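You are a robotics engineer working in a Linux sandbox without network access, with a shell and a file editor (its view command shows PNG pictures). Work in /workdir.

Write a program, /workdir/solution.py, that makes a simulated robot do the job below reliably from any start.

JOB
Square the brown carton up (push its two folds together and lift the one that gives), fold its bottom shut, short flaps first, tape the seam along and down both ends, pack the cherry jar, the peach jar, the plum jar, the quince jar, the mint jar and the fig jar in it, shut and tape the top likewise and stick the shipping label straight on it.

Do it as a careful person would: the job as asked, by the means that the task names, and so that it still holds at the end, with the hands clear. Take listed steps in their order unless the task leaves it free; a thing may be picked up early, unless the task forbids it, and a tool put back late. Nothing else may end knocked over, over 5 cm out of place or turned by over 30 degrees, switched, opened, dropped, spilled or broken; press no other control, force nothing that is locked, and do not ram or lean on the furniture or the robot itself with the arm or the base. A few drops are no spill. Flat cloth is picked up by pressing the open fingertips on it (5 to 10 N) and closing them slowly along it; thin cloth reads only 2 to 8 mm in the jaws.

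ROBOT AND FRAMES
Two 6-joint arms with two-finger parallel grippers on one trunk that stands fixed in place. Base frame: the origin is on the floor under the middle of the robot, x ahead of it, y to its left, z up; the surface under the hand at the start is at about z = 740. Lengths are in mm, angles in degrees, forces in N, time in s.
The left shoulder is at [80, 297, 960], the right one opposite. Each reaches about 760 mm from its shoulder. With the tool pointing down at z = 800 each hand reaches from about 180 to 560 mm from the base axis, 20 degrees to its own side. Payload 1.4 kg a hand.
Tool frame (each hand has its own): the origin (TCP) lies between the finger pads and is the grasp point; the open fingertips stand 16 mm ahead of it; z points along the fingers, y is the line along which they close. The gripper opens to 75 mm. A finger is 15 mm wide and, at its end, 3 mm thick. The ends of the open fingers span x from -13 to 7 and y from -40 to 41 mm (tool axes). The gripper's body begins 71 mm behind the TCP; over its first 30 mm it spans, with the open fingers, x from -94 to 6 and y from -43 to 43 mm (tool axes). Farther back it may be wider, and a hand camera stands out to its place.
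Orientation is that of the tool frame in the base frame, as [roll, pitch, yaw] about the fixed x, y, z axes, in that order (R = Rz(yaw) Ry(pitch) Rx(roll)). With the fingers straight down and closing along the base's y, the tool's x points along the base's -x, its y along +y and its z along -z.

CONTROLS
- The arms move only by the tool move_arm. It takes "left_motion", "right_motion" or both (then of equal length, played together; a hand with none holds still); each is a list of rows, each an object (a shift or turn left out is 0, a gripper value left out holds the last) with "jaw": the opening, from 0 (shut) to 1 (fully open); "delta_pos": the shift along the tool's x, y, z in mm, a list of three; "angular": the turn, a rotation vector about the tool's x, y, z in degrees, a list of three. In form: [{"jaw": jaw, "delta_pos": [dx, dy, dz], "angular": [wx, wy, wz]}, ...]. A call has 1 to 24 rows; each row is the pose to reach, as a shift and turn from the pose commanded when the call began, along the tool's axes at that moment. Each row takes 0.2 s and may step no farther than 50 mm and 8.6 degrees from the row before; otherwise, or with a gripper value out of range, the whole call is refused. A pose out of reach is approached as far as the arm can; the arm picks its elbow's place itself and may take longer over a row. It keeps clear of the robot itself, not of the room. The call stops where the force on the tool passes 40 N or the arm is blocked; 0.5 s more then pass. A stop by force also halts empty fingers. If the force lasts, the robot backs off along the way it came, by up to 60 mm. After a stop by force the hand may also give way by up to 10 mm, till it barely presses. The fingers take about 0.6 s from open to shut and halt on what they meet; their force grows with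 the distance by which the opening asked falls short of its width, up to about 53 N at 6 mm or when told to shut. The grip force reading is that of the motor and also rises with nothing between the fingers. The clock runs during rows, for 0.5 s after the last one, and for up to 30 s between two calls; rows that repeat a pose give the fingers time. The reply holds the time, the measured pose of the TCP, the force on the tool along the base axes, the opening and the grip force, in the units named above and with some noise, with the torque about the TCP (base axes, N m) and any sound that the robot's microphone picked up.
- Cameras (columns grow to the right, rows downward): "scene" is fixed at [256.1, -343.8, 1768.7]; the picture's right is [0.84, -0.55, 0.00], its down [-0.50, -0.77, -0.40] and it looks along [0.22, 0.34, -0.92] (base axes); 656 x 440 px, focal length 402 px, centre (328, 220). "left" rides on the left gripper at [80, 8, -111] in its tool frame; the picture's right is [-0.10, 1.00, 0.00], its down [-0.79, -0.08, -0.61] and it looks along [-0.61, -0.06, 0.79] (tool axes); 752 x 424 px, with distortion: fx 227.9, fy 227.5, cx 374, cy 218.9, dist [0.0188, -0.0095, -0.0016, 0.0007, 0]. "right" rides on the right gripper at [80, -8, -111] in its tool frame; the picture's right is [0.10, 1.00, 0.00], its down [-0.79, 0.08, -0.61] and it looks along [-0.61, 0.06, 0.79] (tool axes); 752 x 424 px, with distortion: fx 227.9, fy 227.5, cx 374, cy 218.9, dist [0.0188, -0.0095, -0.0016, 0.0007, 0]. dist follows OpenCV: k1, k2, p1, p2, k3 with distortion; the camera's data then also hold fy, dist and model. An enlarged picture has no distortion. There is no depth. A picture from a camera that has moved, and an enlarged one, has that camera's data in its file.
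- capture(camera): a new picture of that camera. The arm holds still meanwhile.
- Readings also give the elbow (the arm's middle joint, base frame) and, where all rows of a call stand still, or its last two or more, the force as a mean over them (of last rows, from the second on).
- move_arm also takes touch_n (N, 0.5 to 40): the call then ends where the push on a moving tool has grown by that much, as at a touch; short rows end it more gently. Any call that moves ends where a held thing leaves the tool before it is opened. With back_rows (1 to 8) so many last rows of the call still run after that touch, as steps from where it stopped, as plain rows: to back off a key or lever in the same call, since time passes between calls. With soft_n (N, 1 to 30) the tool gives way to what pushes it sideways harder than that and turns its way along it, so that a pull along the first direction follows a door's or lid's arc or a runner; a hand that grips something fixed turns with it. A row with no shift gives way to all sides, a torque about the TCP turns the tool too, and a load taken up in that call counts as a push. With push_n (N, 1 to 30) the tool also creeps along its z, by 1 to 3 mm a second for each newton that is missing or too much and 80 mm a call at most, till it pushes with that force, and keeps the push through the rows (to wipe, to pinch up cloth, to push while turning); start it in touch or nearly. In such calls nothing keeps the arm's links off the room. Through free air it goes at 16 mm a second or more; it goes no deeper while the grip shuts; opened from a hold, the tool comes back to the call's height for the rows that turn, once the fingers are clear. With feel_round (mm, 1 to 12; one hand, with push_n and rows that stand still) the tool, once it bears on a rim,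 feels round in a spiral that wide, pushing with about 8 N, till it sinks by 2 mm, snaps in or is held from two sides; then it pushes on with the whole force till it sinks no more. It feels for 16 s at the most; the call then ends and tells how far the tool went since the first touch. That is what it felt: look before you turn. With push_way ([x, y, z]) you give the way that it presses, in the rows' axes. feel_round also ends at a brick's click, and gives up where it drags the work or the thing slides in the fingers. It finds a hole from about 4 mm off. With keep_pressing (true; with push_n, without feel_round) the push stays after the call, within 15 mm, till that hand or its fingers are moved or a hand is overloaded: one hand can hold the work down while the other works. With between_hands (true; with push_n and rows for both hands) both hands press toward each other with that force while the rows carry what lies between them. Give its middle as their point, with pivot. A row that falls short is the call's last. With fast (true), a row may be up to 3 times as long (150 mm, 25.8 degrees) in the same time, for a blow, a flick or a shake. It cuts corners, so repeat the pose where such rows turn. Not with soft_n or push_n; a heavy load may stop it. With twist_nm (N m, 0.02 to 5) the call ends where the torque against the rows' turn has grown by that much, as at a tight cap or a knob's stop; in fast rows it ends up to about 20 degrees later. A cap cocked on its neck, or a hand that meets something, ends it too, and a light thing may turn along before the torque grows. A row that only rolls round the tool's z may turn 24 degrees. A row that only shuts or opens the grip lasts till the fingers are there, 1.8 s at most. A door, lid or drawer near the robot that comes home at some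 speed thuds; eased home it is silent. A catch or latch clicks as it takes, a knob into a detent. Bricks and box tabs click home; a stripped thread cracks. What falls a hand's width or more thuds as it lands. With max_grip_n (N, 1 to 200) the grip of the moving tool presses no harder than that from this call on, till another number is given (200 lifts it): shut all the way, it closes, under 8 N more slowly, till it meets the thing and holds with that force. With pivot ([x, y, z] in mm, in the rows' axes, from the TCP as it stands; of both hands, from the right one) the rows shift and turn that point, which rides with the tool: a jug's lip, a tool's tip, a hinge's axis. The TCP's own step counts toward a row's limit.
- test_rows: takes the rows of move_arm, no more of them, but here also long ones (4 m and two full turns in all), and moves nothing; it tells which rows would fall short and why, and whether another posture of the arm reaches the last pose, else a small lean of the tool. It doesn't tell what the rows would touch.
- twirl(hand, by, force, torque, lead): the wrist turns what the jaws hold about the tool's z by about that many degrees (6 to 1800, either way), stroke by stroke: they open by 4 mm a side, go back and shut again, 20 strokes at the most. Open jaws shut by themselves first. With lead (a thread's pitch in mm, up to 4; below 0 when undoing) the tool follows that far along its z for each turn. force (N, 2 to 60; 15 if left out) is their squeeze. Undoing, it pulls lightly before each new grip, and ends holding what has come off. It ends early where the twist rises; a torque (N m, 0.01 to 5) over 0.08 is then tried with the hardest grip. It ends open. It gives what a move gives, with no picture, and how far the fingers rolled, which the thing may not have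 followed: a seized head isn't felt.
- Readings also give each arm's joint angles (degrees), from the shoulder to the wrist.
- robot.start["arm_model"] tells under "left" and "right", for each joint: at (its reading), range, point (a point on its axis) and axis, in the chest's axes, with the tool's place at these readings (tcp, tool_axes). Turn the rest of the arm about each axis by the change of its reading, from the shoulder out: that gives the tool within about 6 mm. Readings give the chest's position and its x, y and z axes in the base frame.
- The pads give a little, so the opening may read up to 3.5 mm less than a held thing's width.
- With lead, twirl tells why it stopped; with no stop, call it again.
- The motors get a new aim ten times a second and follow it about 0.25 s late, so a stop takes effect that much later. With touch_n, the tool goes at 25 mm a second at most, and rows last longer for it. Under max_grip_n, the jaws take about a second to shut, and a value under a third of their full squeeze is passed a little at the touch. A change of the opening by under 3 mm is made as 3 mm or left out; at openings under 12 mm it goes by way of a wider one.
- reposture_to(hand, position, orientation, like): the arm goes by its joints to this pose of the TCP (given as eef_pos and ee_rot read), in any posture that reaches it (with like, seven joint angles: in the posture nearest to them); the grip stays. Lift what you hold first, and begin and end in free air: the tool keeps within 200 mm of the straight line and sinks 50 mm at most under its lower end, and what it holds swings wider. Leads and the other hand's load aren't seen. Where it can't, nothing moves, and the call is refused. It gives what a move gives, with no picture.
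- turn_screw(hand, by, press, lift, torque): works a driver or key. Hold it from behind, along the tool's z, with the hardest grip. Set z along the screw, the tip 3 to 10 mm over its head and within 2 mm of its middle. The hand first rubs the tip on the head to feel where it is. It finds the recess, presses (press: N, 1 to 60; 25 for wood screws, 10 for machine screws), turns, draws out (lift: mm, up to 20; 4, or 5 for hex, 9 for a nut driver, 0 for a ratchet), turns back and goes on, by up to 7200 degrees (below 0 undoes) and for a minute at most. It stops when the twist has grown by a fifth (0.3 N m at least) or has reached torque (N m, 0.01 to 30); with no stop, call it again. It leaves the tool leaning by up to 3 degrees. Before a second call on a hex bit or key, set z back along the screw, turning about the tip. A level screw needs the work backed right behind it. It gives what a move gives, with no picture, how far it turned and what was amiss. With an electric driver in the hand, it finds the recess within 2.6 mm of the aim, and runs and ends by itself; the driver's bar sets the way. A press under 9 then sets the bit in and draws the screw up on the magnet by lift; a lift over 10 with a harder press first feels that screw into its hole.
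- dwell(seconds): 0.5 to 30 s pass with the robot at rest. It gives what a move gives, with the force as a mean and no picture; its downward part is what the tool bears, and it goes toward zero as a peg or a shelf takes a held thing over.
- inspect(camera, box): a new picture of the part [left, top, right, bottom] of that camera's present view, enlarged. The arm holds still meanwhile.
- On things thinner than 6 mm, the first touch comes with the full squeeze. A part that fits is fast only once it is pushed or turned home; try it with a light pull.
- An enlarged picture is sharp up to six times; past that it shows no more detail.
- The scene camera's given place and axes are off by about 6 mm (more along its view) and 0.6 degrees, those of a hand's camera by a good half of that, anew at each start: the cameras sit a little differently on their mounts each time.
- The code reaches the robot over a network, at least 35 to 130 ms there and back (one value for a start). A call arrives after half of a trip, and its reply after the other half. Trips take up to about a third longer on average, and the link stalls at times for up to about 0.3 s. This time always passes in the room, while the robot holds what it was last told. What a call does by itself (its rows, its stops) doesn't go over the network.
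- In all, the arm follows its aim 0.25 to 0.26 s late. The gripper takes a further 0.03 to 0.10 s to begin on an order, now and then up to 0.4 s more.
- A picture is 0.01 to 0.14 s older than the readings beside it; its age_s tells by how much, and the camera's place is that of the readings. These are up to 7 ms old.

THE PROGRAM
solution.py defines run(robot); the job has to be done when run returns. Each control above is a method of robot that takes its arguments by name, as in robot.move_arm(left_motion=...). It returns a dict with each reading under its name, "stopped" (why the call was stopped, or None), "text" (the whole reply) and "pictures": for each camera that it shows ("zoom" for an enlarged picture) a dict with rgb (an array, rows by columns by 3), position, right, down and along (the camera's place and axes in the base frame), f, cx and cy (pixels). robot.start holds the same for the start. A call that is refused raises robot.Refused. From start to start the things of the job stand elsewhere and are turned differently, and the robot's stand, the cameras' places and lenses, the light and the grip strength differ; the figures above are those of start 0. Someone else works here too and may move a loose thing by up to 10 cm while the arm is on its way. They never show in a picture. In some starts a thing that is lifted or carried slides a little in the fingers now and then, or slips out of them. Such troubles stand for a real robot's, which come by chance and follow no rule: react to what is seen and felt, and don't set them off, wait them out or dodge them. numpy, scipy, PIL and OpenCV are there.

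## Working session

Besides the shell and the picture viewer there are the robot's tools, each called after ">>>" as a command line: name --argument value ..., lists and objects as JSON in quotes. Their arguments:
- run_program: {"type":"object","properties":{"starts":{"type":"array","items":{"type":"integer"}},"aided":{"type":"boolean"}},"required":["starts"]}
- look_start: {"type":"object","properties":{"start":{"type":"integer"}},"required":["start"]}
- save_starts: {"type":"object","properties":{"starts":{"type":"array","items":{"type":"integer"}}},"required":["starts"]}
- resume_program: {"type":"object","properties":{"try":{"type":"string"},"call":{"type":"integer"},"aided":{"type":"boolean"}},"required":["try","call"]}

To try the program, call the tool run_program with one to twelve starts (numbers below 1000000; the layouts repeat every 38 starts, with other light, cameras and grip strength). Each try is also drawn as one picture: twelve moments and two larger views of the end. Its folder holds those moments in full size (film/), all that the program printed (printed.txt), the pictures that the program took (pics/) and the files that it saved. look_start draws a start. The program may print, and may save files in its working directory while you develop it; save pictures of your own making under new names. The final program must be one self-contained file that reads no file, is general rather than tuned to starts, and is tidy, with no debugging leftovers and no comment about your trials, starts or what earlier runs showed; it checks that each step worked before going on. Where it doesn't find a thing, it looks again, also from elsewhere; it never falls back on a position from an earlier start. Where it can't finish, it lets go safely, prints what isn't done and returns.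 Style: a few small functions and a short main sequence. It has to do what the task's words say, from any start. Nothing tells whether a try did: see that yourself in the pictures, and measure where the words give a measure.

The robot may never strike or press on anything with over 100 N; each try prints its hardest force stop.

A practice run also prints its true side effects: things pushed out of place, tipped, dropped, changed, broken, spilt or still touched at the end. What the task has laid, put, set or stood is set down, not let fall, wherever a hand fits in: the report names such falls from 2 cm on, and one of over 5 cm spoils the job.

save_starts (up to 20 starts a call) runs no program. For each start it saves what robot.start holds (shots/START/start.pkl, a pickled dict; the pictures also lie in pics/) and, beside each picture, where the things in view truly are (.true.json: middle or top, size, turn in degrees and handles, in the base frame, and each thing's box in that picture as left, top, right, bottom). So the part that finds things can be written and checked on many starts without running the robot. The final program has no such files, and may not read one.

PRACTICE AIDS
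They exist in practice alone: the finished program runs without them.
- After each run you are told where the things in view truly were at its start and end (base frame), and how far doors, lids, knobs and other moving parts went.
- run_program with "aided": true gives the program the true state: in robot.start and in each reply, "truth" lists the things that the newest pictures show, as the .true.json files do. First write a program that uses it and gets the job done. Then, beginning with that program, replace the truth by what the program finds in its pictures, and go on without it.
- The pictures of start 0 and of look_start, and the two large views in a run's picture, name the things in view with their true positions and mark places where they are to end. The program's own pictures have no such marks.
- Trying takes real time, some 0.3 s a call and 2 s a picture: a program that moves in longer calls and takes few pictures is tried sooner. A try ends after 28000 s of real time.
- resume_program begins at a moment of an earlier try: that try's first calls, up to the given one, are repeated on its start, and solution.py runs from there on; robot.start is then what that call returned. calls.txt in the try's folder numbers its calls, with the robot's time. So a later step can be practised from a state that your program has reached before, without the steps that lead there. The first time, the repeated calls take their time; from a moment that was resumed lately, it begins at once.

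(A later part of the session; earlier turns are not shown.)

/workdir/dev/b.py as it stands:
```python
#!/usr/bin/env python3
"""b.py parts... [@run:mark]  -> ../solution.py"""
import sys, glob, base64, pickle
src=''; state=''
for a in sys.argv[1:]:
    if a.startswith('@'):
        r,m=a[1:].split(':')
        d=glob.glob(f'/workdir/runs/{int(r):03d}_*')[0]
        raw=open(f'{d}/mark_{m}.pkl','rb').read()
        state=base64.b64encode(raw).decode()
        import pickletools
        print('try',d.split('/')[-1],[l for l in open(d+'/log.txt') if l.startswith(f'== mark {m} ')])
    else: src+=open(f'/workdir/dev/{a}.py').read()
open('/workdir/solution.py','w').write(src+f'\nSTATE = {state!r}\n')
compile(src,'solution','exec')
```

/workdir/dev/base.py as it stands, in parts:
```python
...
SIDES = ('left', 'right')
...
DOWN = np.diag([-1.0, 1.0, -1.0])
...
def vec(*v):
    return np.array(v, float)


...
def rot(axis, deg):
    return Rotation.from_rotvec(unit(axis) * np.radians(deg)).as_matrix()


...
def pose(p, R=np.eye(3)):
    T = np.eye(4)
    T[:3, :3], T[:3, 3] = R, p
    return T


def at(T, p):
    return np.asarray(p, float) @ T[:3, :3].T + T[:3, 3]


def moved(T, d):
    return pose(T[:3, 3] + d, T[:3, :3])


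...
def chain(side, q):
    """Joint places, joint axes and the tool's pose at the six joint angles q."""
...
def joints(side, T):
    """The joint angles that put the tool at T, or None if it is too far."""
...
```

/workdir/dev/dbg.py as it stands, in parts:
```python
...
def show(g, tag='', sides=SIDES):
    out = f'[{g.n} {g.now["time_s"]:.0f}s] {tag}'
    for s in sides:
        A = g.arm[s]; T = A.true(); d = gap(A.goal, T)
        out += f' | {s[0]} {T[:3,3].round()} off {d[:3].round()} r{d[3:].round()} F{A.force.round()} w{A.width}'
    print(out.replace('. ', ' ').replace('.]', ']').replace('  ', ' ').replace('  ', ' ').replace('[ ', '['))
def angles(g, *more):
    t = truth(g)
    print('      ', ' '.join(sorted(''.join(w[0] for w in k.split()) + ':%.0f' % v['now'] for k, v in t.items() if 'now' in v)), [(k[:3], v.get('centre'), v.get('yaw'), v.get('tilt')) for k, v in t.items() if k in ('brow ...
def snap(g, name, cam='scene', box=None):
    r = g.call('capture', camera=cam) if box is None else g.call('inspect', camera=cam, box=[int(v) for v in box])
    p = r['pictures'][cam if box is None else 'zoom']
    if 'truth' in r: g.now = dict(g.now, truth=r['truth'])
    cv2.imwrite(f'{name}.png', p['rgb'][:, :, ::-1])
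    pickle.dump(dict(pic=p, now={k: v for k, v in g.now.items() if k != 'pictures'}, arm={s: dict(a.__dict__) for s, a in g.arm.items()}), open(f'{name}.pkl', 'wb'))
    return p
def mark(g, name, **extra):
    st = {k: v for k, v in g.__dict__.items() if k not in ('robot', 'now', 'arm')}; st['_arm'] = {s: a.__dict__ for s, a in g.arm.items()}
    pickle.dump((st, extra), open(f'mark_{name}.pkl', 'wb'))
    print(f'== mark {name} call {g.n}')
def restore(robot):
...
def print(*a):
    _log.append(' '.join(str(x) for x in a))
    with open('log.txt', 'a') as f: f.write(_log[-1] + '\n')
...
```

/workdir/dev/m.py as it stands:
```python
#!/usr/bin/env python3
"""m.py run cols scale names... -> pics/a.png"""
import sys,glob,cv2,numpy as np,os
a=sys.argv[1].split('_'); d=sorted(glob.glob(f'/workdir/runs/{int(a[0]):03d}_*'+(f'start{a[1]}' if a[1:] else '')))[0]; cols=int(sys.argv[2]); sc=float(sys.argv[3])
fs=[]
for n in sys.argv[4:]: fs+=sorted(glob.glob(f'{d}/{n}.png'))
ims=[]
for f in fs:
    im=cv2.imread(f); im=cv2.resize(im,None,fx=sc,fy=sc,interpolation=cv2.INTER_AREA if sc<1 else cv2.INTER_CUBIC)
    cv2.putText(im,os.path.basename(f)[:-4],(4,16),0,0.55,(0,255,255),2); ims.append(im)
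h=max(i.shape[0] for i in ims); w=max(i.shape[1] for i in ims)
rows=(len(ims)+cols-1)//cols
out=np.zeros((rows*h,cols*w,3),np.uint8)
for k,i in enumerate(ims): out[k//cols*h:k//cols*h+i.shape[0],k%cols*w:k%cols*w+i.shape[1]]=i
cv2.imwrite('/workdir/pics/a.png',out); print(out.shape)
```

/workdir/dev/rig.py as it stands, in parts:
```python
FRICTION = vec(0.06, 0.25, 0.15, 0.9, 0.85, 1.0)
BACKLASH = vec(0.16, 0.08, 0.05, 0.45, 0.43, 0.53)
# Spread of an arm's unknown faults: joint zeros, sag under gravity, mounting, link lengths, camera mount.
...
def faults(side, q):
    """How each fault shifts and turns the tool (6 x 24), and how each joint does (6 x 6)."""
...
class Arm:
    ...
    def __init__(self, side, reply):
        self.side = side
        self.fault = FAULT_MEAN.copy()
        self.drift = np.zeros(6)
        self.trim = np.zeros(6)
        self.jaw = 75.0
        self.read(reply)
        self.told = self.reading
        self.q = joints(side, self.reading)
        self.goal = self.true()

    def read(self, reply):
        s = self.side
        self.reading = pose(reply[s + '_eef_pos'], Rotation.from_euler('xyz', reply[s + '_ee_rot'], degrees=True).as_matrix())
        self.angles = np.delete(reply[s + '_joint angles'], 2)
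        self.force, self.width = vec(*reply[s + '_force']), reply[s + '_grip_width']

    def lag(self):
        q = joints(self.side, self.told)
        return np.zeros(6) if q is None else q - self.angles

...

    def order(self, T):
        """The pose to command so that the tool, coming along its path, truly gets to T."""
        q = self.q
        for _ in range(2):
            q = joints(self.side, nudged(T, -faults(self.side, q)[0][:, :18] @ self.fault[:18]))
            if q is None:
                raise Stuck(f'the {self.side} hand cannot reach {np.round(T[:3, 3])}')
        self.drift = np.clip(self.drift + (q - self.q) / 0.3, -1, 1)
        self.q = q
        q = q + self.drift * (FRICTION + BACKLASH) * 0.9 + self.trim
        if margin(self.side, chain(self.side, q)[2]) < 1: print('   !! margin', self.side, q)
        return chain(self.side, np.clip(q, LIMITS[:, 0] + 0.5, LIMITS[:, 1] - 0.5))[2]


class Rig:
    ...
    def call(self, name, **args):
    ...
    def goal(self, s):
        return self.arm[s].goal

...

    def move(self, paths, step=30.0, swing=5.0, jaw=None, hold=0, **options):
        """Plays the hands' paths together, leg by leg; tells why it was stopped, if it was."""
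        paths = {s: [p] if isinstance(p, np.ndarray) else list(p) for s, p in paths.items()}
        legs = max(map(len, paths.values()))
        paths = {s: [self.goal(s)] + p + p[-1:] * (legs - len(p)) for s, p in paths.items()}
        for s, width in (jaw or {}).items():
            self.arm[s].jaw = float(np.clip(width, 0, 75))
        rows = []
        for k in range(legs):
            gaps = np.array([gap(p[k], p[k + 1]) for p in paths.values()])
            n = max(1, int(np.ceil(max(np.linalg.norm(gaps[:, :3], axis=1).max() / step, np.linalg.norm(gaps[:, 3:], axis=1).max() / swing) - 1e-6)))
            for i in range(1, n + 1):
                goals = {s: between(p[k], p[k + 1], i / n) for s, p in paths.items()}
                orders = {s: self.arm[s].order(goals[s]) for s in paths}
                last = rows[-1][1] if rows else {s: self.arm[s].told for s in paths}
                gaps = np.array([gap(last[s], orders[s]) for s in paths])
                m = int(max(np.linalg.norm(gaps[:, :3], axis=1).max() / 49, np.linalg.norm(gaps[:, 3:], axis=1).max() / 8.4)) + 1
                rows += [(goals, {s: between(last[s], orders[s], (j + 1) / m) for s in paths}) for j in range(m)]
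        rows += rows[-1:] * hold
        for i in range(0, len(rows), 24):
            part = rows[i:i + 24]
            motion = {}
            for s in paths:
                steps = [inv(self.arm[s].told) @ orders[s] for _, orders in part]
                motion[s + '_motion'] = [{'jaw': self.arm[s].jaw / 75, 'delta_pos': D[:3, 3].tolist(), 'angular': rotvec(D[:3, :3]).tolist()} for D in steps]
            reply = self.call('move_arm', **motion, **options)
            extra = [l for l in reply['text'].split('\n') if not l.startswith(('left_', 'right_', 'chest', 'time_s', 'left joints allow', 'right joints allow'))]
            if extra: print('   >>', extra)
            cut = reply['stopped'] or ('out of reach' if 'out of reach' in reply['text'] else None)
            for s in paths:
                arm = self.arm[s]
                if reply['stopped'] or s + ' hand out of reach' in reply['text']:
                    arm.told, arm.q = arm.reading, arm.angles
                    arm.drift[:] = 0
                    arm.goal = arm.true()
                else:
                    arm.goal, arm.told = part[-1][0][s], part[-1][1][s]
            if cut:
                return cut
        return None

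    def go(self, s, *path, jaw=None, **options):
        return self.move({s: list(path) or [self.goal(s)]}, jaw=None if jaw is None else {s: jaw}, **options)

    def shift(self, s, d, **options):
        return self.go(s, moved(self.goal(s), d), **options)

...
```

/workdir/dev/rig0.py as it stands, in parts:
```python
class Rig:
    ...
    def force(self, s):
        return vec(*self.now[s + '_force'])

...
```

View /workdir/pics/a.png

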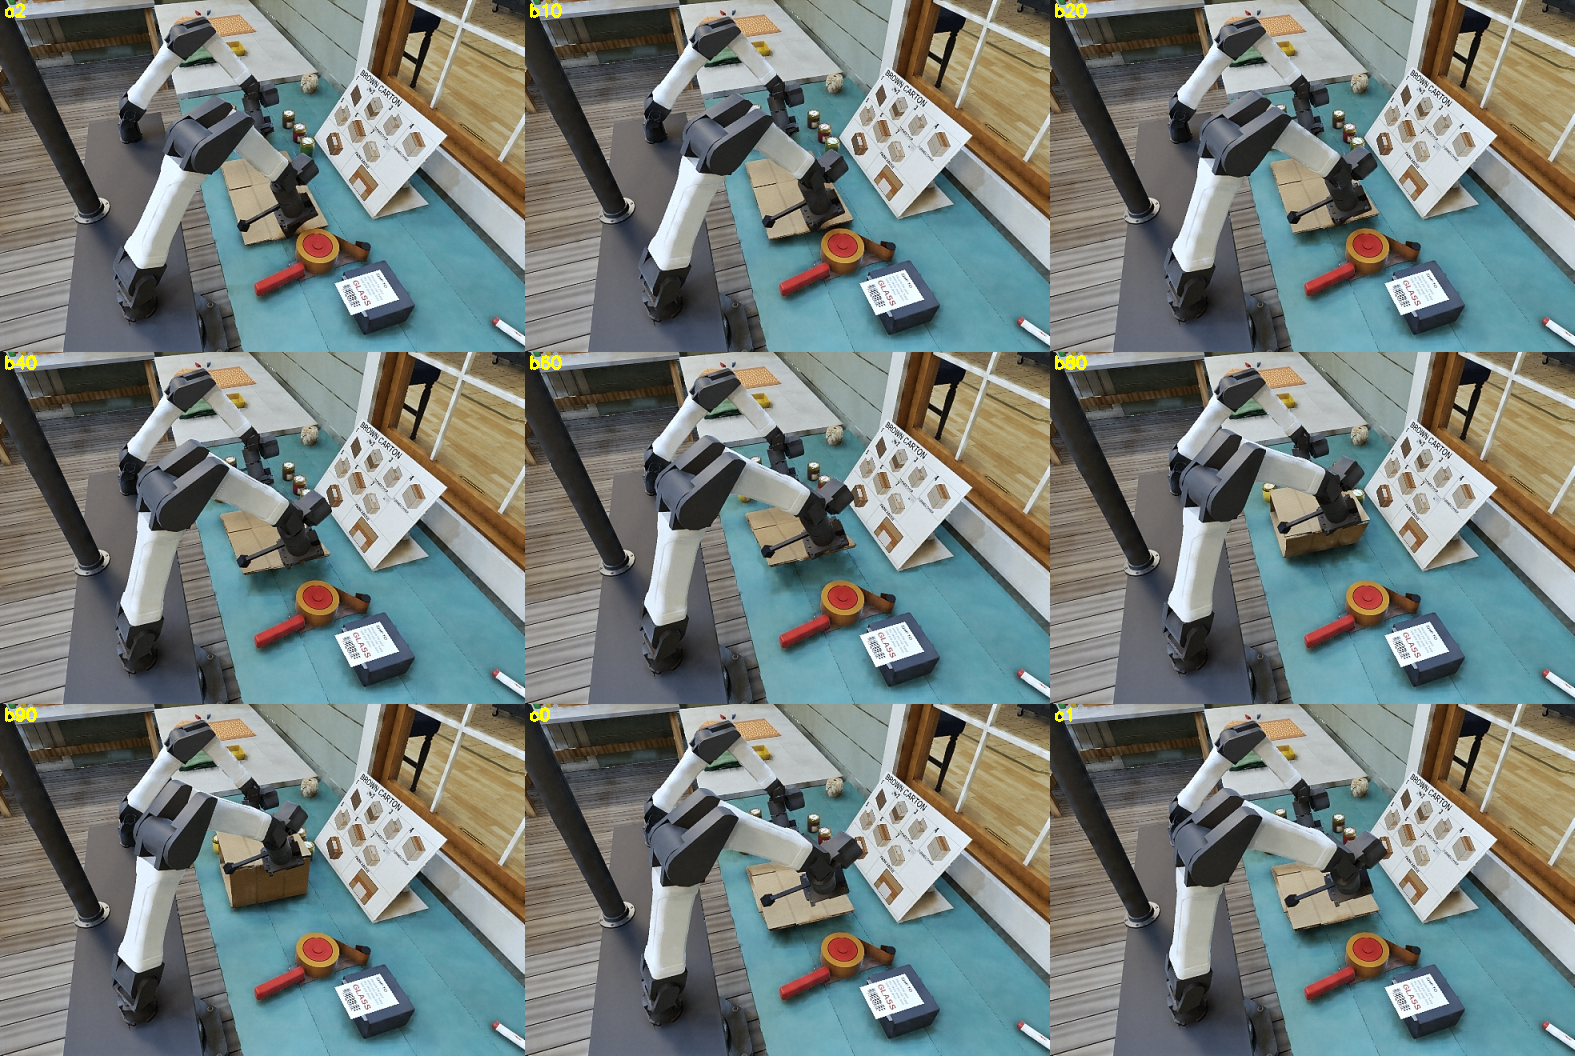

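```bash
cd /workdir/dev; cat > e3.py <<'EOF'
def run(robot):
    g, _ = restore(robot)
    L, R = SIDES
    tip = lambda p,Rm: pose(vec(*p)-Rm@vec(0,0,16),Rm)
    RL = lambda t: rot(X,-t)@rot(Y,-5)@DOWN
    RR = lambda t: rot(X,t)@rot(Y,-20)@DOWN
    def both(th, yl, tl, tr, sq, r=138):
        s, c = np.sin(np.radians(th)), np.cos(np.radians(th))
        return tip((440, yl+4-sq*.5, 744), RL(tl)), tip((440, yl-220-r*c-8*s+sq-14*max(c,0), 743+r*s), RR(tr))
    def play(*keys, **o):
        P=[both(*k) for k in keys]
        g.move({L:[p[0] for p in P], R:[p[1] for p in P]}, step=10, **o)
    play((10,220,30,0,20),(20,220,30,8,25)); show(g); snap(g,'b0'); angles(g)
    play((25,200,30,14,40)); show(g); snap(g,'b1'); angles(g)
    play((40,185,30,20,30)); show(g); snap(g,'b2'); angles(g)
    play((60,150,35,25,20),(75,120,45,30,18),(90,90,55,30,18)); show(g); snap(g,'b3'); angles(g)
    play((105,80,60,30,18),(120,80,60,20,18)); show(g); snap(g,'b4'); angles(g)
    mark(g,'d30')
    g.shift(R,(0,0,-8)); g.go(L, moved(g.goal(L),(0,70,40)), tip((440,260,900),RL(45)),step=15); show(g); snap(g,'b5'); angles(g)
    p=g.goal(R)
    g.go(R, moved(p,(0,20,-25)), moved(p,(0,30,-48)), step=6); show(g); snap(g,'b6'); angles(g)
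    mark(g,'d60')
    g.go(R, moved(p,(0,0,0)), moved(p,(0,-60,30)), moved(p,(0,-160,30)), step=8); show(g); snap(g,'b7'); angles(g)
    g.call('dwell',seconds=10); snap(g,'b8'); angles(g)
    mark(g,'free')
EOF
./b.py base rig calv dbg e3 @10:in
```

```text
try 010_start37 ['== mark in call 6\n']
```

>>> resume_program --try "010_start37" --call 6 --aided true

```text
start 37: the program ran to its end; ended at 40 s after 20 calls; force stops 2, the hardest at 48 N; side effects: none; picture: runs/011_start37/film.png
truly, at the start (base frame, mm): brown carton middle [440.0, 110.0, 742.0], turned -90.0 degrees; cherry jar middle [634.0, 268.0, 770.0], turned 34.0 degrees; brown carton inside top [400.0, 110.0, 818.0], turned -90.0 degrees; peach jar middle [479.0, 336.0, 770.0], turned -90.0 degrees; plum jar middle [425.0, 478.0, 770.0], turned -170.0 degrees; quince jar middle [345.0, 316.0, 770.0], turned 68.0 degrees; mint jar middle [628.0, 180.0, 770.0], turned 109.0 degrees; fig jar middle [629.0, 368.0, 770.0], turned 34.0 degrees; shipping label middle [525.0, -390.0, 815.0], turned -90.0 degrees; brown carton back bottom flap middle [356.0, -40.0, 751.0], turned to 0.0 degrees (shut 90.0, open 0.0); brown carton right bottom flap middle [360.0, -75.0, 744.0], turned to -0.0 degrees (shut 90.0, open 0.0); brown carton left bottom flap middle [360.0, 145.0, 748.0], turned to 0.0 degrees (shut 90.0, open 0.0); brown carton front bottom flap middle [356.0, 110.0, 742.0], turned to 0.0 degrees (shut 90.0, open 0.0); brown carton back wall middle [440.0, -40.0, 751.0], turned to 178.0 degrees (shut 90.0, open 0.0); brown carton right wall middle [440.0, -75.0, 744.0], turned to 2.0 degrees (shut 90.0, open 0.0); brown carton left wall middle [440.0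, 145.0, 748.0], turned to 2.0 degrees (shut 90.0, open 0.0)
truly, at the end (base frame, mm): brown carton middle [442.0, 110.0, 742.0], turned -91.0 degrees; cherry jar middle [634.0, 268.0, 770.0], turned 34.0 degrees; brown carton inside top [402.0, 110.0, 819.0], turned -91.0 degrees; peach jar middle [479.0, 336.0, 770.0], turned -90.0 degrees; plum jar middle [425.0, 478.0, 770.0], turned -170.0 degrees; quince jar middle [345.0, 316.0, 770.0], turned 68.0 degrees; mint jar middle [628.0, 180.0, 770.0], turned 109.0 degrees; fig jar middle [629.0, 368.0, 770.0], turned 34.0 degrees; shipping label middle [525.0, -390.0, 815.0], turned -90.0 degrees; red tape gun middle [449.0, -246.0, 769.0], turned 10.0 degrees; label feeder middle [551.0, -390.0, 777.0], turned -90.0 degrees; brown carton left wall middle [443.0, 145.0, 748.0], turned to 2.0 degrees (shut 90.0, open 0.0); brown carton left bottom flap middle [363.0, 146.0, 748.0], turned to 0.1 degrees (shut 90.0, open 0.0); brown carton left top flap middle [523.0, 143.0, 748.0], turned to 0.1 degrees (shut 90.0, open 0.0); brown carton front bottom flap middle [358.0, 111.0, 742.0], turned to -0.0 degrees (shut 90.0, open 0.0); brown carton right wall middle [438.0, -76.0, 744.0], turned to 2.0 degrees (shut 90.0, open 0.0)
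truly, parts that move: brown carton back bottom flap turns from 90 (shut) to 0 (open) degrees: 0 at the start, 0 to 0.3 on the way, 0.3 at the end; brown carton right bottom flap turns from 90 (shut) to 0 (open) degrees: -0 at the start, -0 to -0 on the way, 0 at the end; brown carton left bottom flap turns from 90 (shut) to 0 (open) degrees: 0 at the start, 0 to 0.1 on the way, 0.1 at the end; brown carton front bottom flap turns from 90 (shut) to 0 (open) degrees: 0 at the start, 0 to 0 on the way, -0 at the end; brown carton back wall turns from 90 (shut) to 0 (open) degrees: 178 at the start, 177.9 to 178 on the way, 178 at the end; brown carton right wall turns from 90 (shut) to 0 (open) degrees: 2 at the start, 2 to 2.1 on the way, 2 at the end; brown carton left wall turns from 90 (shut) to 0 (open) degrees: 2 at the start, 2 to 2.1 on the way, 2 at the end; brown carton left top flap turns from 90 (shut) to 0 (open) degrees: 0 at the start, 0 to 0.1 on the way, 0.1 at the end
```

```bash
cd /workdir; cut -c1-260 runs/011_start37/log.txt; cd dev; ./m.py 11 3 0.7 'b[0-5]'
```

```text
[7 9s] | l [441 230 755] off [2 10 -3] r[3 -1 -0] F[6 9 2] w0.0 | r [431 -149 800] off [-3 -26 -5] r[-7 1 -1] F[3 -5 -3] w0.0
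       bw:178 lbf:0 ltf:0 lw:2 rbf:-0 rtf:-0 rw:2 [('bro', [442.0, 112.0, 755.0], -91.0, 7)]
[9 10s] | l [441 220 754] off [2 29 -4] r[8 -1 -0] F[2 16 12] w0.0 | r [433 -154 808] off [-2 -29 -8] r[-7 0 -1] F[6 -5 -2] w0.0
       bw:178 lbf:0 ltf:0 lw:2 rbf:-0 rtf:-0 rw:2 [('bro', [443.0, 107.0, 757.0], -91.0, 8)]
[11 11s] | l [440 219 753] off [2 37 -5] r[10 -1 -0] F[-1 21 18] w0.0 | r [431 -151 837] off [-3 -19 -9] r[-5 0 0] F[3 -4 -2] w0.0
       bw:178 lbf:0 ltf:0 lw:2 rbf:-0 rtf:-0 rw:2 [('bro', [442.0, 109.0, 766.0], -91.0, 13)]
   >> ['stops so far: 1, the hardest at 45 N', 'stopped in row 3 (left hand): the force on the tool passed its limit at 45 N (the readings are from after the stop); the commanded pose is now the measured one']
[13 13s] | l [442 220 754] off [0 0 0] r[0 0 0] F[-1 5 7] w0.0 | r [431 -147 849] off [0 0 0] r[0 0 0] F[-2 -1 1] w0.0
       bbf:0 bw:178 fbf:-0 lbf:0 ltf:0 lw:2 rbf:-0 [('bro', [442.0, 109.0, 770.0], -92.0, 15)]
   >> ['stops so far: 2, the hardest at 48 N', 'stopped in row 6 (left hand): the force on the tool passed its limit at 48 N (the readings are from after the stop); the commanded pose is now the measured one']
[15 14s] | l [442 219 753] off [0 0 0] r[0 0 0] F[-2 6 12] w0.0 | r [430 -146 855] off [0 0 0] r[0 0 0] F[5 0 0] w0.0
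       bw:178 fbf:-0 lbf:0 ltf:0 lw:2 rbf:-0 rw:2 [('bro', [442.0, 110.0, 771.0], -92.0, 15)]
== mark d30 call 16
   >> ['stops so far: 2, the hardest at 48 N']
   >> ['stops so far: 2, the hardest at 48 N']
[18 19s] | l [436 269 904] off [-3 -2 -7] r[-0 1 -0] F[1 0 -3] w0.0 | r [433 -143 846] off [3 3 -1] r[0 -1 1] F[-1 -1 3] w0.0
       bbf:0 btf:0 bw:178 lw:2 rbf:0 rw:2 [('bro', [442.0, 110.0, 742.0], -91.0, 0)]
   >> ['stops so far: 2, the hardest at 48 N']
[20 22s] | l [435 268 906] off [-4 -3 -5] r[-1 1 -1] F[-0 -1 -2] w0.0 | r [434 -116 799] off [4 1 -0] r[-0 -1 -0] F[-1 -1 3] w0.0
       bbf:0 btf:0 bw:178 lw:2 rbf:0 rw:2 [('bro', [442.0, 110.0, 742.0], -91.0, 0)]
== mark d60 call 21
   >> ['stops so far: 2, the hardest at 48 N']
   >> ['stops so far: 2, the hardest at 48 N']
[23 30s] | l [435 268 907] off [-3 -3 -5] r[-1 1 -1] F[1 -1 -2] w0.0 | r [430 -302 878] off [-0 4 1] r[1 -0 1] F[-3 0 0] w0.0
       fbf:-0 lbf:0 ltf:0 lw:2 rw:2 [('bro', [442.0, 110.0, 742.0], -91.0, 0)]
       fbf:-0 lbf:0 ltf:0 lw:2 rw:2 [('bro', [442.0, 110.0, 742.0], -91.0, 0)]
== mark free call 26
(616, 1377, 3)
```

View /workdir/pics/a.png

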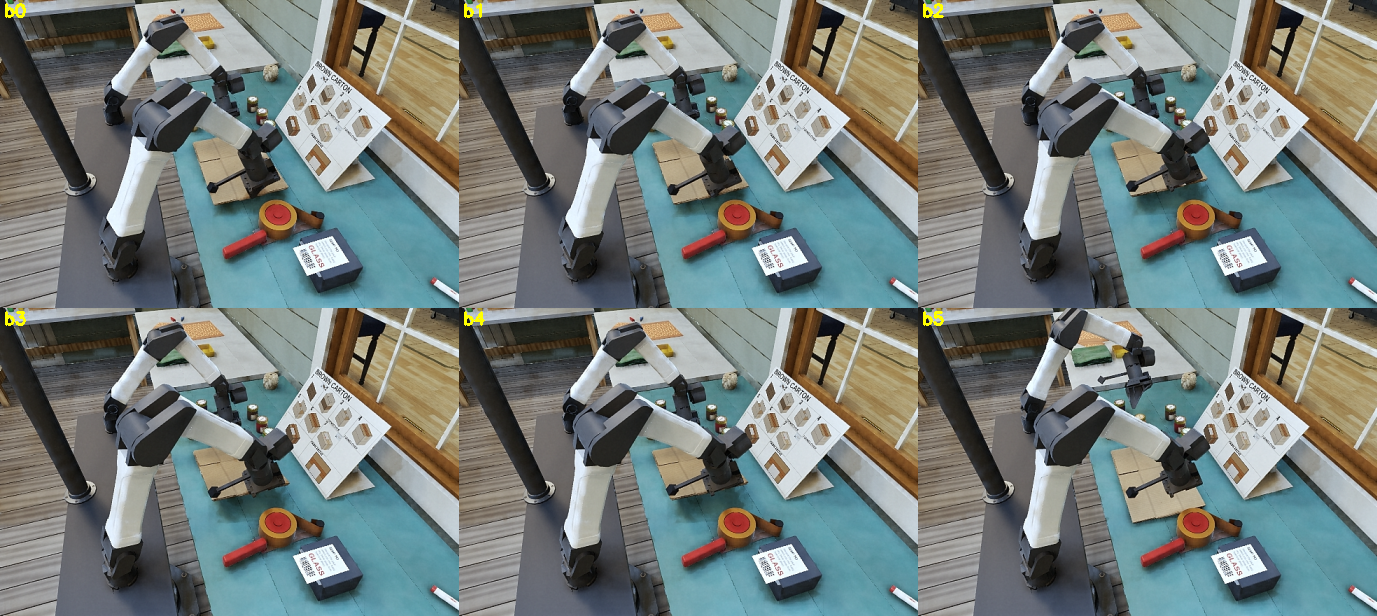

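```bash
cd /workdir/dev; cat > t3.py <<'EOF'
import glob,pickle
exec(open('base.py').read()+open('rig.py').read())
np.set_printoptions(precision=3,suppress=True,linewidth=200)
TA=[];LG=[]
for f in sorted(glob.glob('../runs/01[01]*/*.pkl')):
    if 'mark' in f: continue
    d=pickle.load(open(f,'rb'))
    for s in SIDES:
        a=d['arm'][s]; q=joints(s,a['told']); lag=q-a['angles']
        J=faults(s,a['angles'])[1]
        F=np.array(d['now'][s+'_force']); M=np.array(d['now'][s+'_ft_torque'])
        tau=np.degrees(J[:3].T@F)/1000+J[3:].T@M
        if '011' in f and f[-6:-4] in('b3','b4'): continue
        TA.append(-tau);LG.append(lag)
TA=np.array(TA);LG=np.array(LG)
for j in range(6):
    k=np.polyfit(LG[:,j],TA[:,j],1); print(j,k,np.std(np.polyval(k,LG[:,j])-TA[:,j]),LG[:,j].min(),LG[:,j].max())
kp=np.array([np.polyfit(LG[:,j],TA[:,j],1)[0] for j in range(6)])
for s,T in (('left',pose((440,230,757),rot(X,-30)@DOWN)),('left',pose((440,230,757),DOWN)),('right',pose((440,-150,757),rot(Y,-20)@DOWN))):
    J=faults(s,joints(s,T))[1]
    print(s); print(J@np.diag(1/kp)@np.degrees(J[:3].T)/1000)
EOF
python3 t3.py
```

```text
0 [4.279 0.224] 0.8244255077919183 -0.24558683090893751 1.7862632068797524
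1 [1.857 0.583] 1.221465159989696 -0.6749802273944212 0.6319419948793268
2 [ 1.471 -0.127] 1.2264178607386098 -1.1202486944167447 0.6729422887578238
3 [ 0.118 -0.171] 0.8595996854659319 -3.9261678299501845 1.373346562680382
4 [ 0.212 -0.051] 0.3178144061769695 -11.86284563033341 0.404862683979033
5 [0.157 0.023] 0.0925491701649689 -0.7924075808013846 5.895901514949415
left
[[ 9.067  0.318 -0.15 ]
 [ 0.318  2.481 -1.072]
 [-0.15  -1.072  2.424]
 [ 0.04   0.684 -0.388]
 [-2.21  -0.169  0.168]
 [ 0.017 -0.133  0.128]]
left
[[10.43  -1.235 -0.107]
 [-1.235  3.3   -0.082]
 [-0.107 -0.082  1.88 ]
 [-0.261  0.827 -0.024]
 [-2.362  0.261  0.062]
 [ 0.016 -0.191 -0.   ]]
right
[[ 9.831  2.859  2.984]
 [ 2.859  4.379  1.145]
 [ 2.984  1.145  2.236]
 [ 0.603  1.089  0.237]
 [-2.19  -0.594 -0.643]
 [-0.128  0.059 -0.008]]
```

```bash
cd /workdir/dev; cat > e4.py <<'EOF'
def run(robot):
    g, _ = restore(robot)
    L, R = SIDES
    tip = lambda p,Rm: pose(vec(*p)-Rm@vec(0,0,16),Rm)
    log=[]
    def rec(s):
        A=g.arm[s]; log.append((s,A.angles,A.lag(),g.now[s+'_force'],g.now[s+'_ft_torque'])); show(g,'',[s])
    for s,p,Rm in ((L,(440,255),DOWN),(R,(310,-200),rot(Y,20)@DOWN),(R,(560,-165),rot(Y,-50)@rot(Z,60)@DOWN)):
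        g.go(s,tip((*p,900),Rm),jaw=0); g.go(s,tip((*p,742),Rm)); rec(s)
        for d in ((0,0,-6),(0,0,-12),(12,0,-12),(-12,0,-12),(0,0,-12),(0,20,-12),(0,-20,-12),(0,0,-12),(0,0,-6),(0,0,3)):
            g.go(s,tip(vec(*p,740)+d,Rm),step=8); rec(s)
        g.go(s,tip((*p,900),Rm))
    pickle.dump(log,open('log.pkl','wb'))
EOF
./b.py base rig calv dbg e4
```

```text
(no output)
```

>>> run_program --starts '[37]' --aided true

```text
start 37: the program ran to its end; ended at 51 s after 39 calls; force stops 0; side effects: none; picture: runs/012_start37/film.png
truly, at the start (base frame, mm): brown carton middle [440.0, 110.0, 742.0], turned -90.0 degrees; cherry jar middle [634.0, 268.0, 770.0], turned 34.0 degrees; brown carton inside top [400.0, 110.0, 818.0], turned -90.0 degrees; peach jar middle [479.0, 336.0, 770.0], turned -90.0 degrees; plum jar middle [425.0, 478.0, 770.0], turned -170.0 degrees; quince jar middle [345.0, 316.0, 770.0], turned 68.0 degrees; mint jar middle [628.0, 180.0, 770.0], turned 109.0 degrees; fig jar middle [629.0, 368.0, 770.0], turned 34.0 degrees; shipping label middle [525.0, -390.0, 815.0], turned -90.0 degrees; brown carton back bottom flap middle [356.0, -40.0, 751.0], turned to 0.0 degrees (shut 90.0, open 0.0); brown carton right bottom flap middle [360.0, -75.0, 744.0], turned to -0.0 degrees (shut 90.0, open 0.0); brown carton left bottom flap middle [360.0, 145.0, 748.0], turned to 0.0 degrees (shut 90.0, open 0.0); brown carton front bottom flap middle [356.0, 110.0, 742.0], turned to 0.0 degrees (shut 90.0, open 0.0); brown carton back wall middle [440.0, -40.0, 751.0], turned to 178.0 degrees (shut 90.0, open 0.0); brown carton right wall middle [440.0, -75.0, 744.0], turned to 2.0 degrees (shut 90.0, open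 0.0); brown carton left wall middle [440.0, 145.0, 748.0], turned to 2.0 degrees (shut 90.0, open 0.0)
truly, at the end (base frame, mm): brown carton middle [440.0, 110.0, 742.0], turned -90.0 degrees; cherry jar middle [634.0, 268.0, 770.0], turned 34.0 degrees; brown carton inside top [400.0, 110.0, 818.0], turned -90.0 degrees; peach jar middle [479.0, 336.0, 770.0], turned -90.0 degrees; plum jar middle [425.0, 478.0, 770.0], turned -170.0 degrees; quince jar middle [345.0, 316.0, 770.0], turned 68.0 degrees; mint jar middle [628.0, 180.0, 770.0], turned 109.0 degrees; fig jar middle [629.0, 368.0, 770.0], turned 34.0 degrees; shipping label middle [525.0, -390.0, 815.0], turned -90.0 degrees; red tape gun middle [454.0, -256.0, 769.0], turned 6.0 degrees; brown carton right top flap middle [520.0, -75.0, 744.0], turned to -0.0 degrees (shut 90.0, open 0.0); brown carton left wall middle [440.0, 145.0, 748.0], turned to 2.0 degrees (shut 90.0, open 0.0); brown carton back top flap middle [524.0, -40.0, 751.0], turned to 0.0 degrees (shut 90.0, open 0.0); brown carton left bottom flap middle [360.0, 145.0, 748.0], turned to 0.0 degrees (shut 90.0, open 0.0); brown carton right wall middle [440.0, -75.0, 744.0], turned to 2.0 degrees (shut 90.0, open 0.0); brown carton left top flap middle [520.0, 145.0, 748.0], turned to 0.0 degrees (shut 90.0, open 0.0)
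truly, parts that move: brown carton back bottom flap turns from 90 (shut) to 0 (open) degrees: 0 at the start, 0 to 0 on the way, 0 at the end; brown carton right bottom flap turns from 90 (shut) to 0 (open) degrees: -0 at the start, -0 to -0 on the way, -0 at the end; brown carton left bottom flap turns from 90 (shut) to 0 (open) degrees: 0 at the start, 0 to 0 on the way, 0 at the end; brown carton front bottom flap turns from 90 (shut) to 0 (open) degrees: 0 at the start, 0 to 0 on the way, 0 at the end; brown carton back wall turns from 90 (shut) to 0 (open) degrees: 178 at the start, 178 to 178 on the way, 178 at the end; brown carton right wall turns from 90 (shut) to 0 (open) degrees: 2 at the start, 2 to 2 on the way, 2 at the end; brown carton left wall turns from 90 (shut) to 0 (open) degrees: 2 at the start, 2 to 2 on the way, 2 at the end; brown carton left top flap turns from 90 (shut) to 0 (open) degrees: 0 at the start, 0 to 0 on the way, 0 at the end
```

```bash
cd /workdir/dev; cut -c1-200 ../runs/012_start37/log.txt; cat > t3.py <<'EOF'
import glob,pickle
exec(open('base.py').read()+open('rig.py').read())
np.set_printoptions(precision=2,suppress=True,linewidth=200)
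TA=[];LG=[]
for s,q,lag,F,M in pickle.load(open('../runs/012_start37/log.pkl','rb')):
        J=faults(s,q)[1]
        tau=np.degrees(J[:3].T@F)/1000+J[3:].T@M
        TA.append(-tau);LG.append(lag)
TA=np.array(TA);LG=np.array(LG)
import matplotlib
EOF
sed -i '$d' t3.py; cat >> t3.py <<'EOF'
im=np.full((600,900,3),255,np.uint8)
for j in range(6):
    k=np.polyfit(LG[:,j],TA[:,j],1); print(j,k,np.std(np.polyval(k,LG[:,j])-TA[:,j]),LG[:,j].min(),LG[:,j].max())
    a=np.abs(LG[:,j]).max(); b=np.abs(TA[:,j]).max(); o=np.array([j%3*300+150,j//3*300+150])
    for i in range(len(LG)): cv2.circle(im,tuple((o+140*np.array([LG[i,j]/a,-TA[i,j]/b])).astype(int).tolist()),3,[(255,0,0),(0,160,0),(0,0,255)][i//11],-1)
    cv2.putText(im,f'{a:.1f}deg {b:.1f}Nm',tuple((o-140+(0,10)).tolist()),0,.5,(0,0,0))
cv2.imwrite('../pics/a.png',im)
EOF
python3 t3.py
```

```text
[2 4s] | l [438 258 756] off [-2 3 -2] r[1 0 1] F[-0 -0 3] w0.0
[3 4s] | l [442 258 753] off [2 3 3] r[1 -0 1] F[-2 0 14] w0.0
[4 5s] | l [441 257 752] off [1 2 8] r[1 -0 1] F[0 0 23] w0.0
[5 6s] | l [443 258 753] off [-9 3 9] r[1 2 1] F[-4 -1 16] w0.0
[6 7s] | l [442 255 753] off [14 -0 9] r[1 -3 0] F[5 0 18] w0.0
[7 8s] | l [443 254 752] off [3 -1 8] r[1 -1 1] F[1 -0 18] w0.0
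[8 10s] | l [442 259 753] off [2 -16 9] r[-4 -0 1] F[1 -7 14] w0.0
[9 11s] | l [442 254 753] off [2 19 9] r[5 -0 -1] F[-0 6 16] w0.0
[10 12s] | l [441 256 753] off [1 1 9] r[1 -0 0] F[4 -2 18] w0.0
[11 13s] | l [444 255 754] off [4 0 4] r[0 -1 -0] F[7 -2 4] w0.0
[12 14s] | l [437 258 758] off [-3 3 -1] r[1 1 -1] F[4 -1 -4] w0.0
[15 20s] | r [313 -198 758] off [-2 2 1] r[0 1 1] F[-1 -0 3] w0.0
[16 21s] | r [314 -198 755] off [-1 2 6] r[1 1 1] F[2 0 16] w0.0
[17 22s] | r [312 -198 753] off [-3 2 10] r[1 1 0] F[9 1 24] w0.0
[18 23s] | r [314 -201 759] off [-14 -1 16] r[-1 4 -0] F[-5 4 20] w0.0
[19 24s] | r [310 -203 753] off [6 -3 10] r[-1 -1 1] F[14 -3 25] w0.0
[20 25s] | r [312 -201 755] off [-4 -1 11] r[-1 2 -0] F[6 -0 17] w0.0
[21 26s] | r [312 -200 754] off [-3 -20 11] r[-5 1 3] F[8 -10 20] w0.0
[22 28s] | r [312 -204 754] off [-3 16 11] r[4 2 -2] F[7 6 16] w0.0
[23 29s] | r [311 -203 754] off [-4 -3 11] r[-0 2 -0] F[9 -4 20] w0.0
[24 30s] | r [315 -202 755] off [-1 -2 6] r[-1 0 -0] F[9 -2 6] w0.0
[25 30s] | r [314 -198 759] off [-1 2 0] r[0 1 -1] F[2 0 -5] w0.0
[28 39s] | r [547 -168 754] off [-0 -3 2] r[-3 1 1] F[-6 0 9] w0.0
[29 40s] | r [551 -172 753] off [3 -7 8] r[-5 -1 1] F[-4 1 14] w0.0
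[30 40s] | r [553 -175 751] off [5 -10 13] r[-7 -2 1] F[-7 2 18] w0.0
[31 41s] | r [559 -177 750] off [-1 -12 11] r[-7 -1 0] F[-20 -3 24] w0.0
[32 42s] | r [550 -171 760] off [15 -6 21] r[-6 -4 1] F[8 1 7] w0.0
[33 43s] | r [553 -177 752] off [5 -12 13] r[-7 -1 1] F[-5 2 14] w0.0
[34 45s] | r [552 -164 751] off [5 -19 13] r[-8 -2 -0] F[-5 -6 13] w0.0
[35 46s] | r [559 -191 758] off [11 -6 20] r[-6 -3 2] F[2 4 9] w0.0
[36 47s] | r [555 -181 753] off [7 -16 15] r[-7 -2 1] F[-3 -5 12] w0.0
[37 48s] | r [554 -177 758] off [6 -12 13] r[-5 -2 -1] F[6 -2 2] w0.0
[38 49s] | r [551 -173 758] off [3 -8 5] r[-3 -1 -1] F[5 0 -3] w0.0
0 [3.52 0.21] 0.6359772956757563 -0.5701230423415073 0.5998553784420437
1 [4.79 1.21] 0.9230908007388158 -0.47476749597279877 1.4785540042056766
2 [3.07 1.25] 1.5284658837298393 -0.3598761726309476 0.8794050877830699
3 [0.34 0.12] 0.5490806233046369 -4.345796140263502 1.2564039904951727
4 [0.27 0.  ] 0.29133151225761805 -5.948313541937637 5.512059273980924
5 [0.18 0.  ] 0.08607222633615151 -2.677217815552333 7.392567130538801
```

View /workdir/pics/a.png

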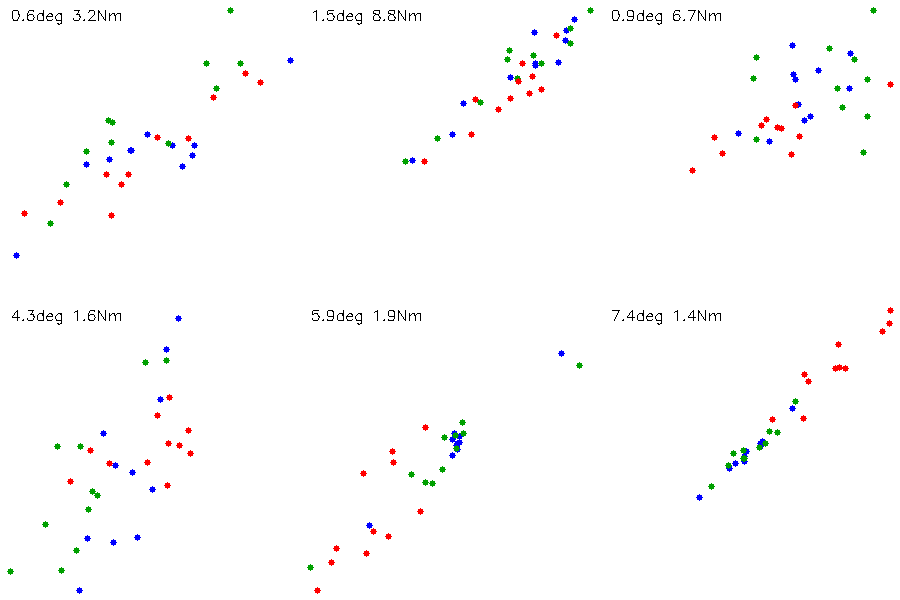

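```bash
cd /workdir/dev; python3 - <<'EOF'
s=open('rig.py').read()
s=s.replace("BACKLASH = vec(","STIFFNESS = vec(4.4, 4.6, 4.6, 0.29, 0.27, 0.18)\nBACKLASH = vec(")
s=s.replace("        self.trim = np.zeros(6)\n","        self.push = np.zeros(3)\n")
s=s.replace('''    def order(self, T):
        """The pose to command so that the tool, coming along its path, truly gets to T."""''','''    def levers(self, q):
        """Degrees that each joint gives way for a newton at the fingertips."""
        P, A, T = chain(self.side, q)
        return np.cross(A, at(T, (0, 0, 12)) - P) / 1000 / STIFFNESS[:, None]

    def load(self):
        """The force with which the fingertips push, from how far the joints give way."""
        return np.linalg.lstsq(self.levers(self.angles) / FRICTION[:, None], self.lag() / FRICTION, rcond=None)[0]

    def order(self, T, push):
        """The pose to command so that the tool, coming along its path and pushing, truly gets to T."""''')
s=s.replace("* 0.9 + self.trim","* 0.9 + self.levers(q) @ push")
s=s.replace("jaw=None, hold=0, **options):\n        \"\"\"Plays","jaw=None, push=None, hold=0, **options):\n        \"\"\"Plays")
s=s.replace('''        rows = []
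''','''        pushes = {s: np.array([self.arm[s].push, (push or {}).get(s, self.arm[s].push)], float) for s in paths}
        rows = []
''')
s=s.replace("orders = {s: self.arm[s].order(goals[s]) for s in paths}","share = (k + i / n) / legs\n                orders = {s: self.arm[s].order(goals[s], (1 - share, share) @ pushes[s]) for s in paths}")
s=s.replace("                    arm.drift[:] = 0\n","                    arm.drift, arm.push = np.zeros(6), np.zeros(3)\n")
s=s.replace("arm.goal, arm.told = part[-1][0][s], part[-1][1][s]","arm.goal, arm.told, arm.push = part[-1][0][s], part[-1][1][s], pushes[s][1]")
s=s.replace("def go(self, s, *path, jaw=None, **options):\n        return self.move({s: list(path) or [self.goal(s)]}, jaw=None if jaw is None else {s: jaw}, **options)",
"def go(self, s, *path, jaw=None, push=None, **options):\n        return self.move({s: list(path) or [self.goal(s)]}, jaw=None if jaw is None else {s: jaw}, push=None if push is None else {s: push}, **options)")
s=s.replace("'right joints allow'))]","'right joints allow', 'stops so'))]")
open('rig.py','w').write(s)
s=open('dbg.py').read()
s=s.replace("F{A.force.round()}","P{A.load().round()}")
open('dbg.py','w').write(s)
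EOF
cat > e3.py <<'EOF'
def run(robot):
    g, _ = restore(robot)
    L, R = SIDES
    tip = lambda p,Rm: pose(vec(*p)-Rm@vec(0,0,16),Rm)
    RL = lambda t: rot(X,-t)@rot(Y,-5)@DOWN
    RR = lambda t: rot(X,t)@rot(Y,-20)@DOWN
    def both(th, yl, tl, tr, r=138):
        s, c = np.sin(np.radians(th)), np.cos(np.radians(th))
        return tip((440, yl+3-10*c, 752), RL(tl)), tip((440, yl-220-r*c-4*s, 743+r*s), RR(tr))
    def play(*keys, f=7):
        P=[both(*k) for k in keys]
        g.move({L:[p[0] for p in P], R:[p[1] for p in P]}, step=10, push={L:(0,-f,0),R:(0,f,0)})
    show(g)
    play((90,225,30,30)); show(g); snap(g,'b0'); angles(g)
    play((90,160,35,30),(90,90,55,30)); show(g); snap(g,'b3'); angles(g)
    play((105,80,60,30),(120,80,60,20)); show(g); snap(g,'b4'); angles(g)
    mark(g,'d30')
    g.go(R,push=(0,4,-10)); g.go(L, moved(g.goal(L),(0,70,40)), tip((440,260,900),RL(45)),step=15,push=(0,0,0)); show(g); snap(g,'b5'); angles(g)
    p=g.goal(R)
    g.go(R, moved(p,(0,20,-25)), moved(p,(0,30,-48)), step=6,push=(0,0,-8)); show(g); snap(g,'b6'); angles(g)
    mark(g,'d60')
    g.go(R, moved(p,(0,0,0)), moved(p,(0,-60,30)), moved(p,(0,-160,30)), step=8,push=(0,0,0)); show(g); snap(g,'b7'); angles(g)
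    g.call('dwell',seconds=10); snap(g,'b8'); angles(g)
    mark(g,'free')
EOF
./b.py base rig calv dbg e3 @10:up
```

```text
try 010_start37 ['== mark up call 18\n']
```

>>> resume_program --try "010_start37" --call 18 --aided true

```text
start 37: the program ran to its end; ended at 52 s after 16 calls; force stops 0; side effects: none; picture: runs/013_start37/film.png
truly, at the start (base frame, mm): brown carton middle [440.0, 110.0, 742.0], turned -90.0 degrees; cherry jar middle [634.0, 268.0, 770.0], turned 34.0 degrees; brown carton inside top [400.0, 110.0, 818.0], turned -90.0 degrees; peach jar middle [479.0, 336.0, 770.0], turned -90.0 degrees; plum jar middle [425.0, 478.0, 770.0], turned -170.0 degrees; quince jar middle [345.0, 316.0, 770.0], turned 68.0 degrees; mint jar middle [628.0, 180.0, 770.0], turned 109.0 degrees; fig jar middle [629.0, 368.0, 770.0], turned 34.0 degrees; shipping label middle [525.0, -390.0, 815.0], turned -90.0 degrees; brown carton back bottom flap middle [356.0, -40.0, 751.0], turned to 0.0 degrees (shut 90.0, open 0.0); brown carton right bottom flap middle [360.0, -75.0, 744.0], turned to -0.0 degrees (shut 90.0, open 0.0); brown carton left bottom flap middle [360.0, 145.0, 748.0], turned to 0.0 degrees (shut 90.0, open 0.0); brown carton front bottom flap middle [356.0, 110.0, 742.0], turned to 0.0 degrees (shut 90.0, open 0.0); brown carton back wall middle [440.0, -40.0, 751.0], turned to 178.0 degrees (shut 90.0, open 0.0); brown carton right wall middle [440.0, -75.0, 744.0], turned to 2.0 degrees (shut 90.0, open 0.0); brown carton left wall middle [440.0, 145.0, 748.0], turned to 2.0 degrees (shut 90.0, open 0.0)
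truly, at the end (base frame, mm): brown carton middle [461.0, 115.0, 742.0], turned -101.0 degrees; cherry jar middle [634.0, 268.0, 770.0], turned 34.0 degrees; brown carton inside top [423.0, 122.0, 818.0], turned -101.0 degrees; peach jar middle [479.0, 336.0, 770.0], turned -90.0 degrees; plum jar middle [425.0, 478.0, 770.0], turned -170.0 degrees; quince jar middle [345.0, 316.0, 770.0], turned 68.0 degrees; mint jar middle [628.0, 180.0, 770.0], turned 109.0 degrees; fig jar middle [629.0, 368.0, 770.0], turned 34.0 degrees; shipping label middle [525.0, -390.0, 815.0], turned -90.0 degrees; brown carton left bottom flap middle [397.0, 204.0, 810.0], turned to 0.0 degrees (shut 90.0, open 0.0); brown carton left wall middle [476.0, 189.0, 810.0], turned to 61.2 degrees (shut 90.0, open 0.0); red tape gun middle [449.0, -246.0, 769.0], turned 10.0 degrees; brown carton left top flap middle [554.0, 174.0, 810.0], turned to 0.1 degrees (shut 90.0, open 0.0); brown carton back bottom flap middle [366.0, 60.0, 877.0], turned to 0.1 degrees (shut 90.0, open 0.0); brown carton front bottom flap middle [379.0, 130.0, 742.0], turned to 1.0 degrees (shut 90.0, open 0.0); brown carton right wall middle [434.0, -30.0, 809.0], turned to 61.2 degrees (shut 90.0, open 0.0)
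truly, parts that move: brown carton back bottom flap turns from 90 (shut) to 0 (open) degrees: 0 at the start, 0 to 0.1 on the way, 0.1 at the end; brown carton right bottom flap turns from 90 (shut) to 0 (open) degrees: -0 at the start, -0 to -0 on the way, -0 at the end; brown carton left bottom flap turns from 90 (shut) to 0 (open) degrees: 0 at the start, 0 to 0 on the way, 0 at the end; brown carton front bottom flap turns from 90 (shut) to 0 (open) degrees: 0 at the start, 0 to 1.1 on the way, 1 at the end; brown carton back wall turns from 90 (shut) to 0 (open) degrees: 178 at the start, 58.7 to 178 on the way, 112.3 at the end; brown carton right wall turns from 90 (shut) to 0 (open) degrees: 2 at the start, 2 to 121.3 on the way, 61.2 at the end; brown carton left wall turns from 90 (shut) to 0 (open) degrees: 2 at the start, 2 to 121.3 on the way, 61.2 at the end; brown carton left top flap turns from 90 (shut) to 0 (open) degrees: 0 at the start, 0 to 0.1 on the way, 0.1 at the end
```

```bash
cd /workdir; cut -c1-260 runs/013_start37/log.txt; cd dev; ./m.py 13 3 0.7 'b[3-8]'
```

```text
[18 19s] | l [441 241 753] off [3 14 -4] r[4 -0 0] P[-0 -8 -5] w0.0 | r [429 -6 883] off [-6 -9 -8] r[-3 2 -1] P[1 1 2] w0.0
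[19 20s] | l [436 229 767] off [-3 -7 1] r[-2 0 -1] P[-1 -0 6] w0.0 | r [427 -1 896] off [-7 6 2] r[1 1 1] P[-0 0 2] w0.0
       bw:83 fbf:1 lbf:-0 ltf:0 lw:97 rbf:-0 rtf:-0 rw:97 [('bro', [434.0, 108.0, 761.0], -92.0, 1)]
[21 23s] | l [436 102 763] off [-2 -4 2] r[-0 0 -1] P[-1 -1 2] w0.0 | r [434 -133 899] off [-1 9 5] r[3 0 1] P[-3 0 1] w0.0
       bw:85 lbf:-0 ltf:0 lw:95 rbf:-0 rtf:-0 rw:95 [('bro', [434.0, -22.0, 762.0], -93.0, 4)]
[23 26s] | l [435 103 758] off [-3 1 -2] r[0 -0 -0] P[1 -4 2] w0.0 | r [429 -82 876] off [-6 -2 -1] r[-0 1 -0] P[2 8 -2] w0.0
       bw:60 fbf:1 lbf:-0 ltf:0 lw:120 rbf:-0 rtf:-0 rw:120 [('bro', [437.0, -20.0, 766.0], -94.0, 9)]
== mark d30 call 24
[26 30s] | l [440 274 911] off [1 3 -1] r[-0 -0 -0] P[-2 -0 -1] w0.0 | r [420 -87 866] off [-15 -7 -11] r[-3 4 -1] P[1 1 -3] w0.0
       bbf:0 btf:-0 bw:118 lbf:0 lw:62 rbf:-0 rtf:-0 rw:62 [('bro', [460.0, 100.0, 742.0], -102.0, 0)]
[28 33s] | l [436 275 911] off [-2 4 0] r[0 1 -1] P[-2 -1 -2] w0.0 | r [424 -62 816] off [-11 -12 -12] r[-3 2 -1] P[2 2 -3] w0.0
       bbf:0 btf:-0 bw:112 lbf:0 lw:68 rbf:-0 rtf:-0 rw:68 [('bro', [461.0, 115.0, 742.0], -101.0, 0)]
== mark d60 call 29
[31 41s] | l [436 275 912] off [-2 4 1] r[0 0 -1] P[-2 -1 -2] w0.0 | r [431 -241 907] off [-3 -1 1] r[0 0 0] P[-0 0 1] w0.0
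       bbf:0 fbf:1 lbf:0 ltf:0 lw:61 rw:61 [('bro', [461.0, 115.0, 742.0], -101.0, 0)]
       bbf:0 fbf:1 lbf:0 ltf:0 lw:61 rw:61 [('bro', [461.0, 115.0, 742.0], -101.0, 0)]
== mark free call 34
(616, 1377, 3)
```

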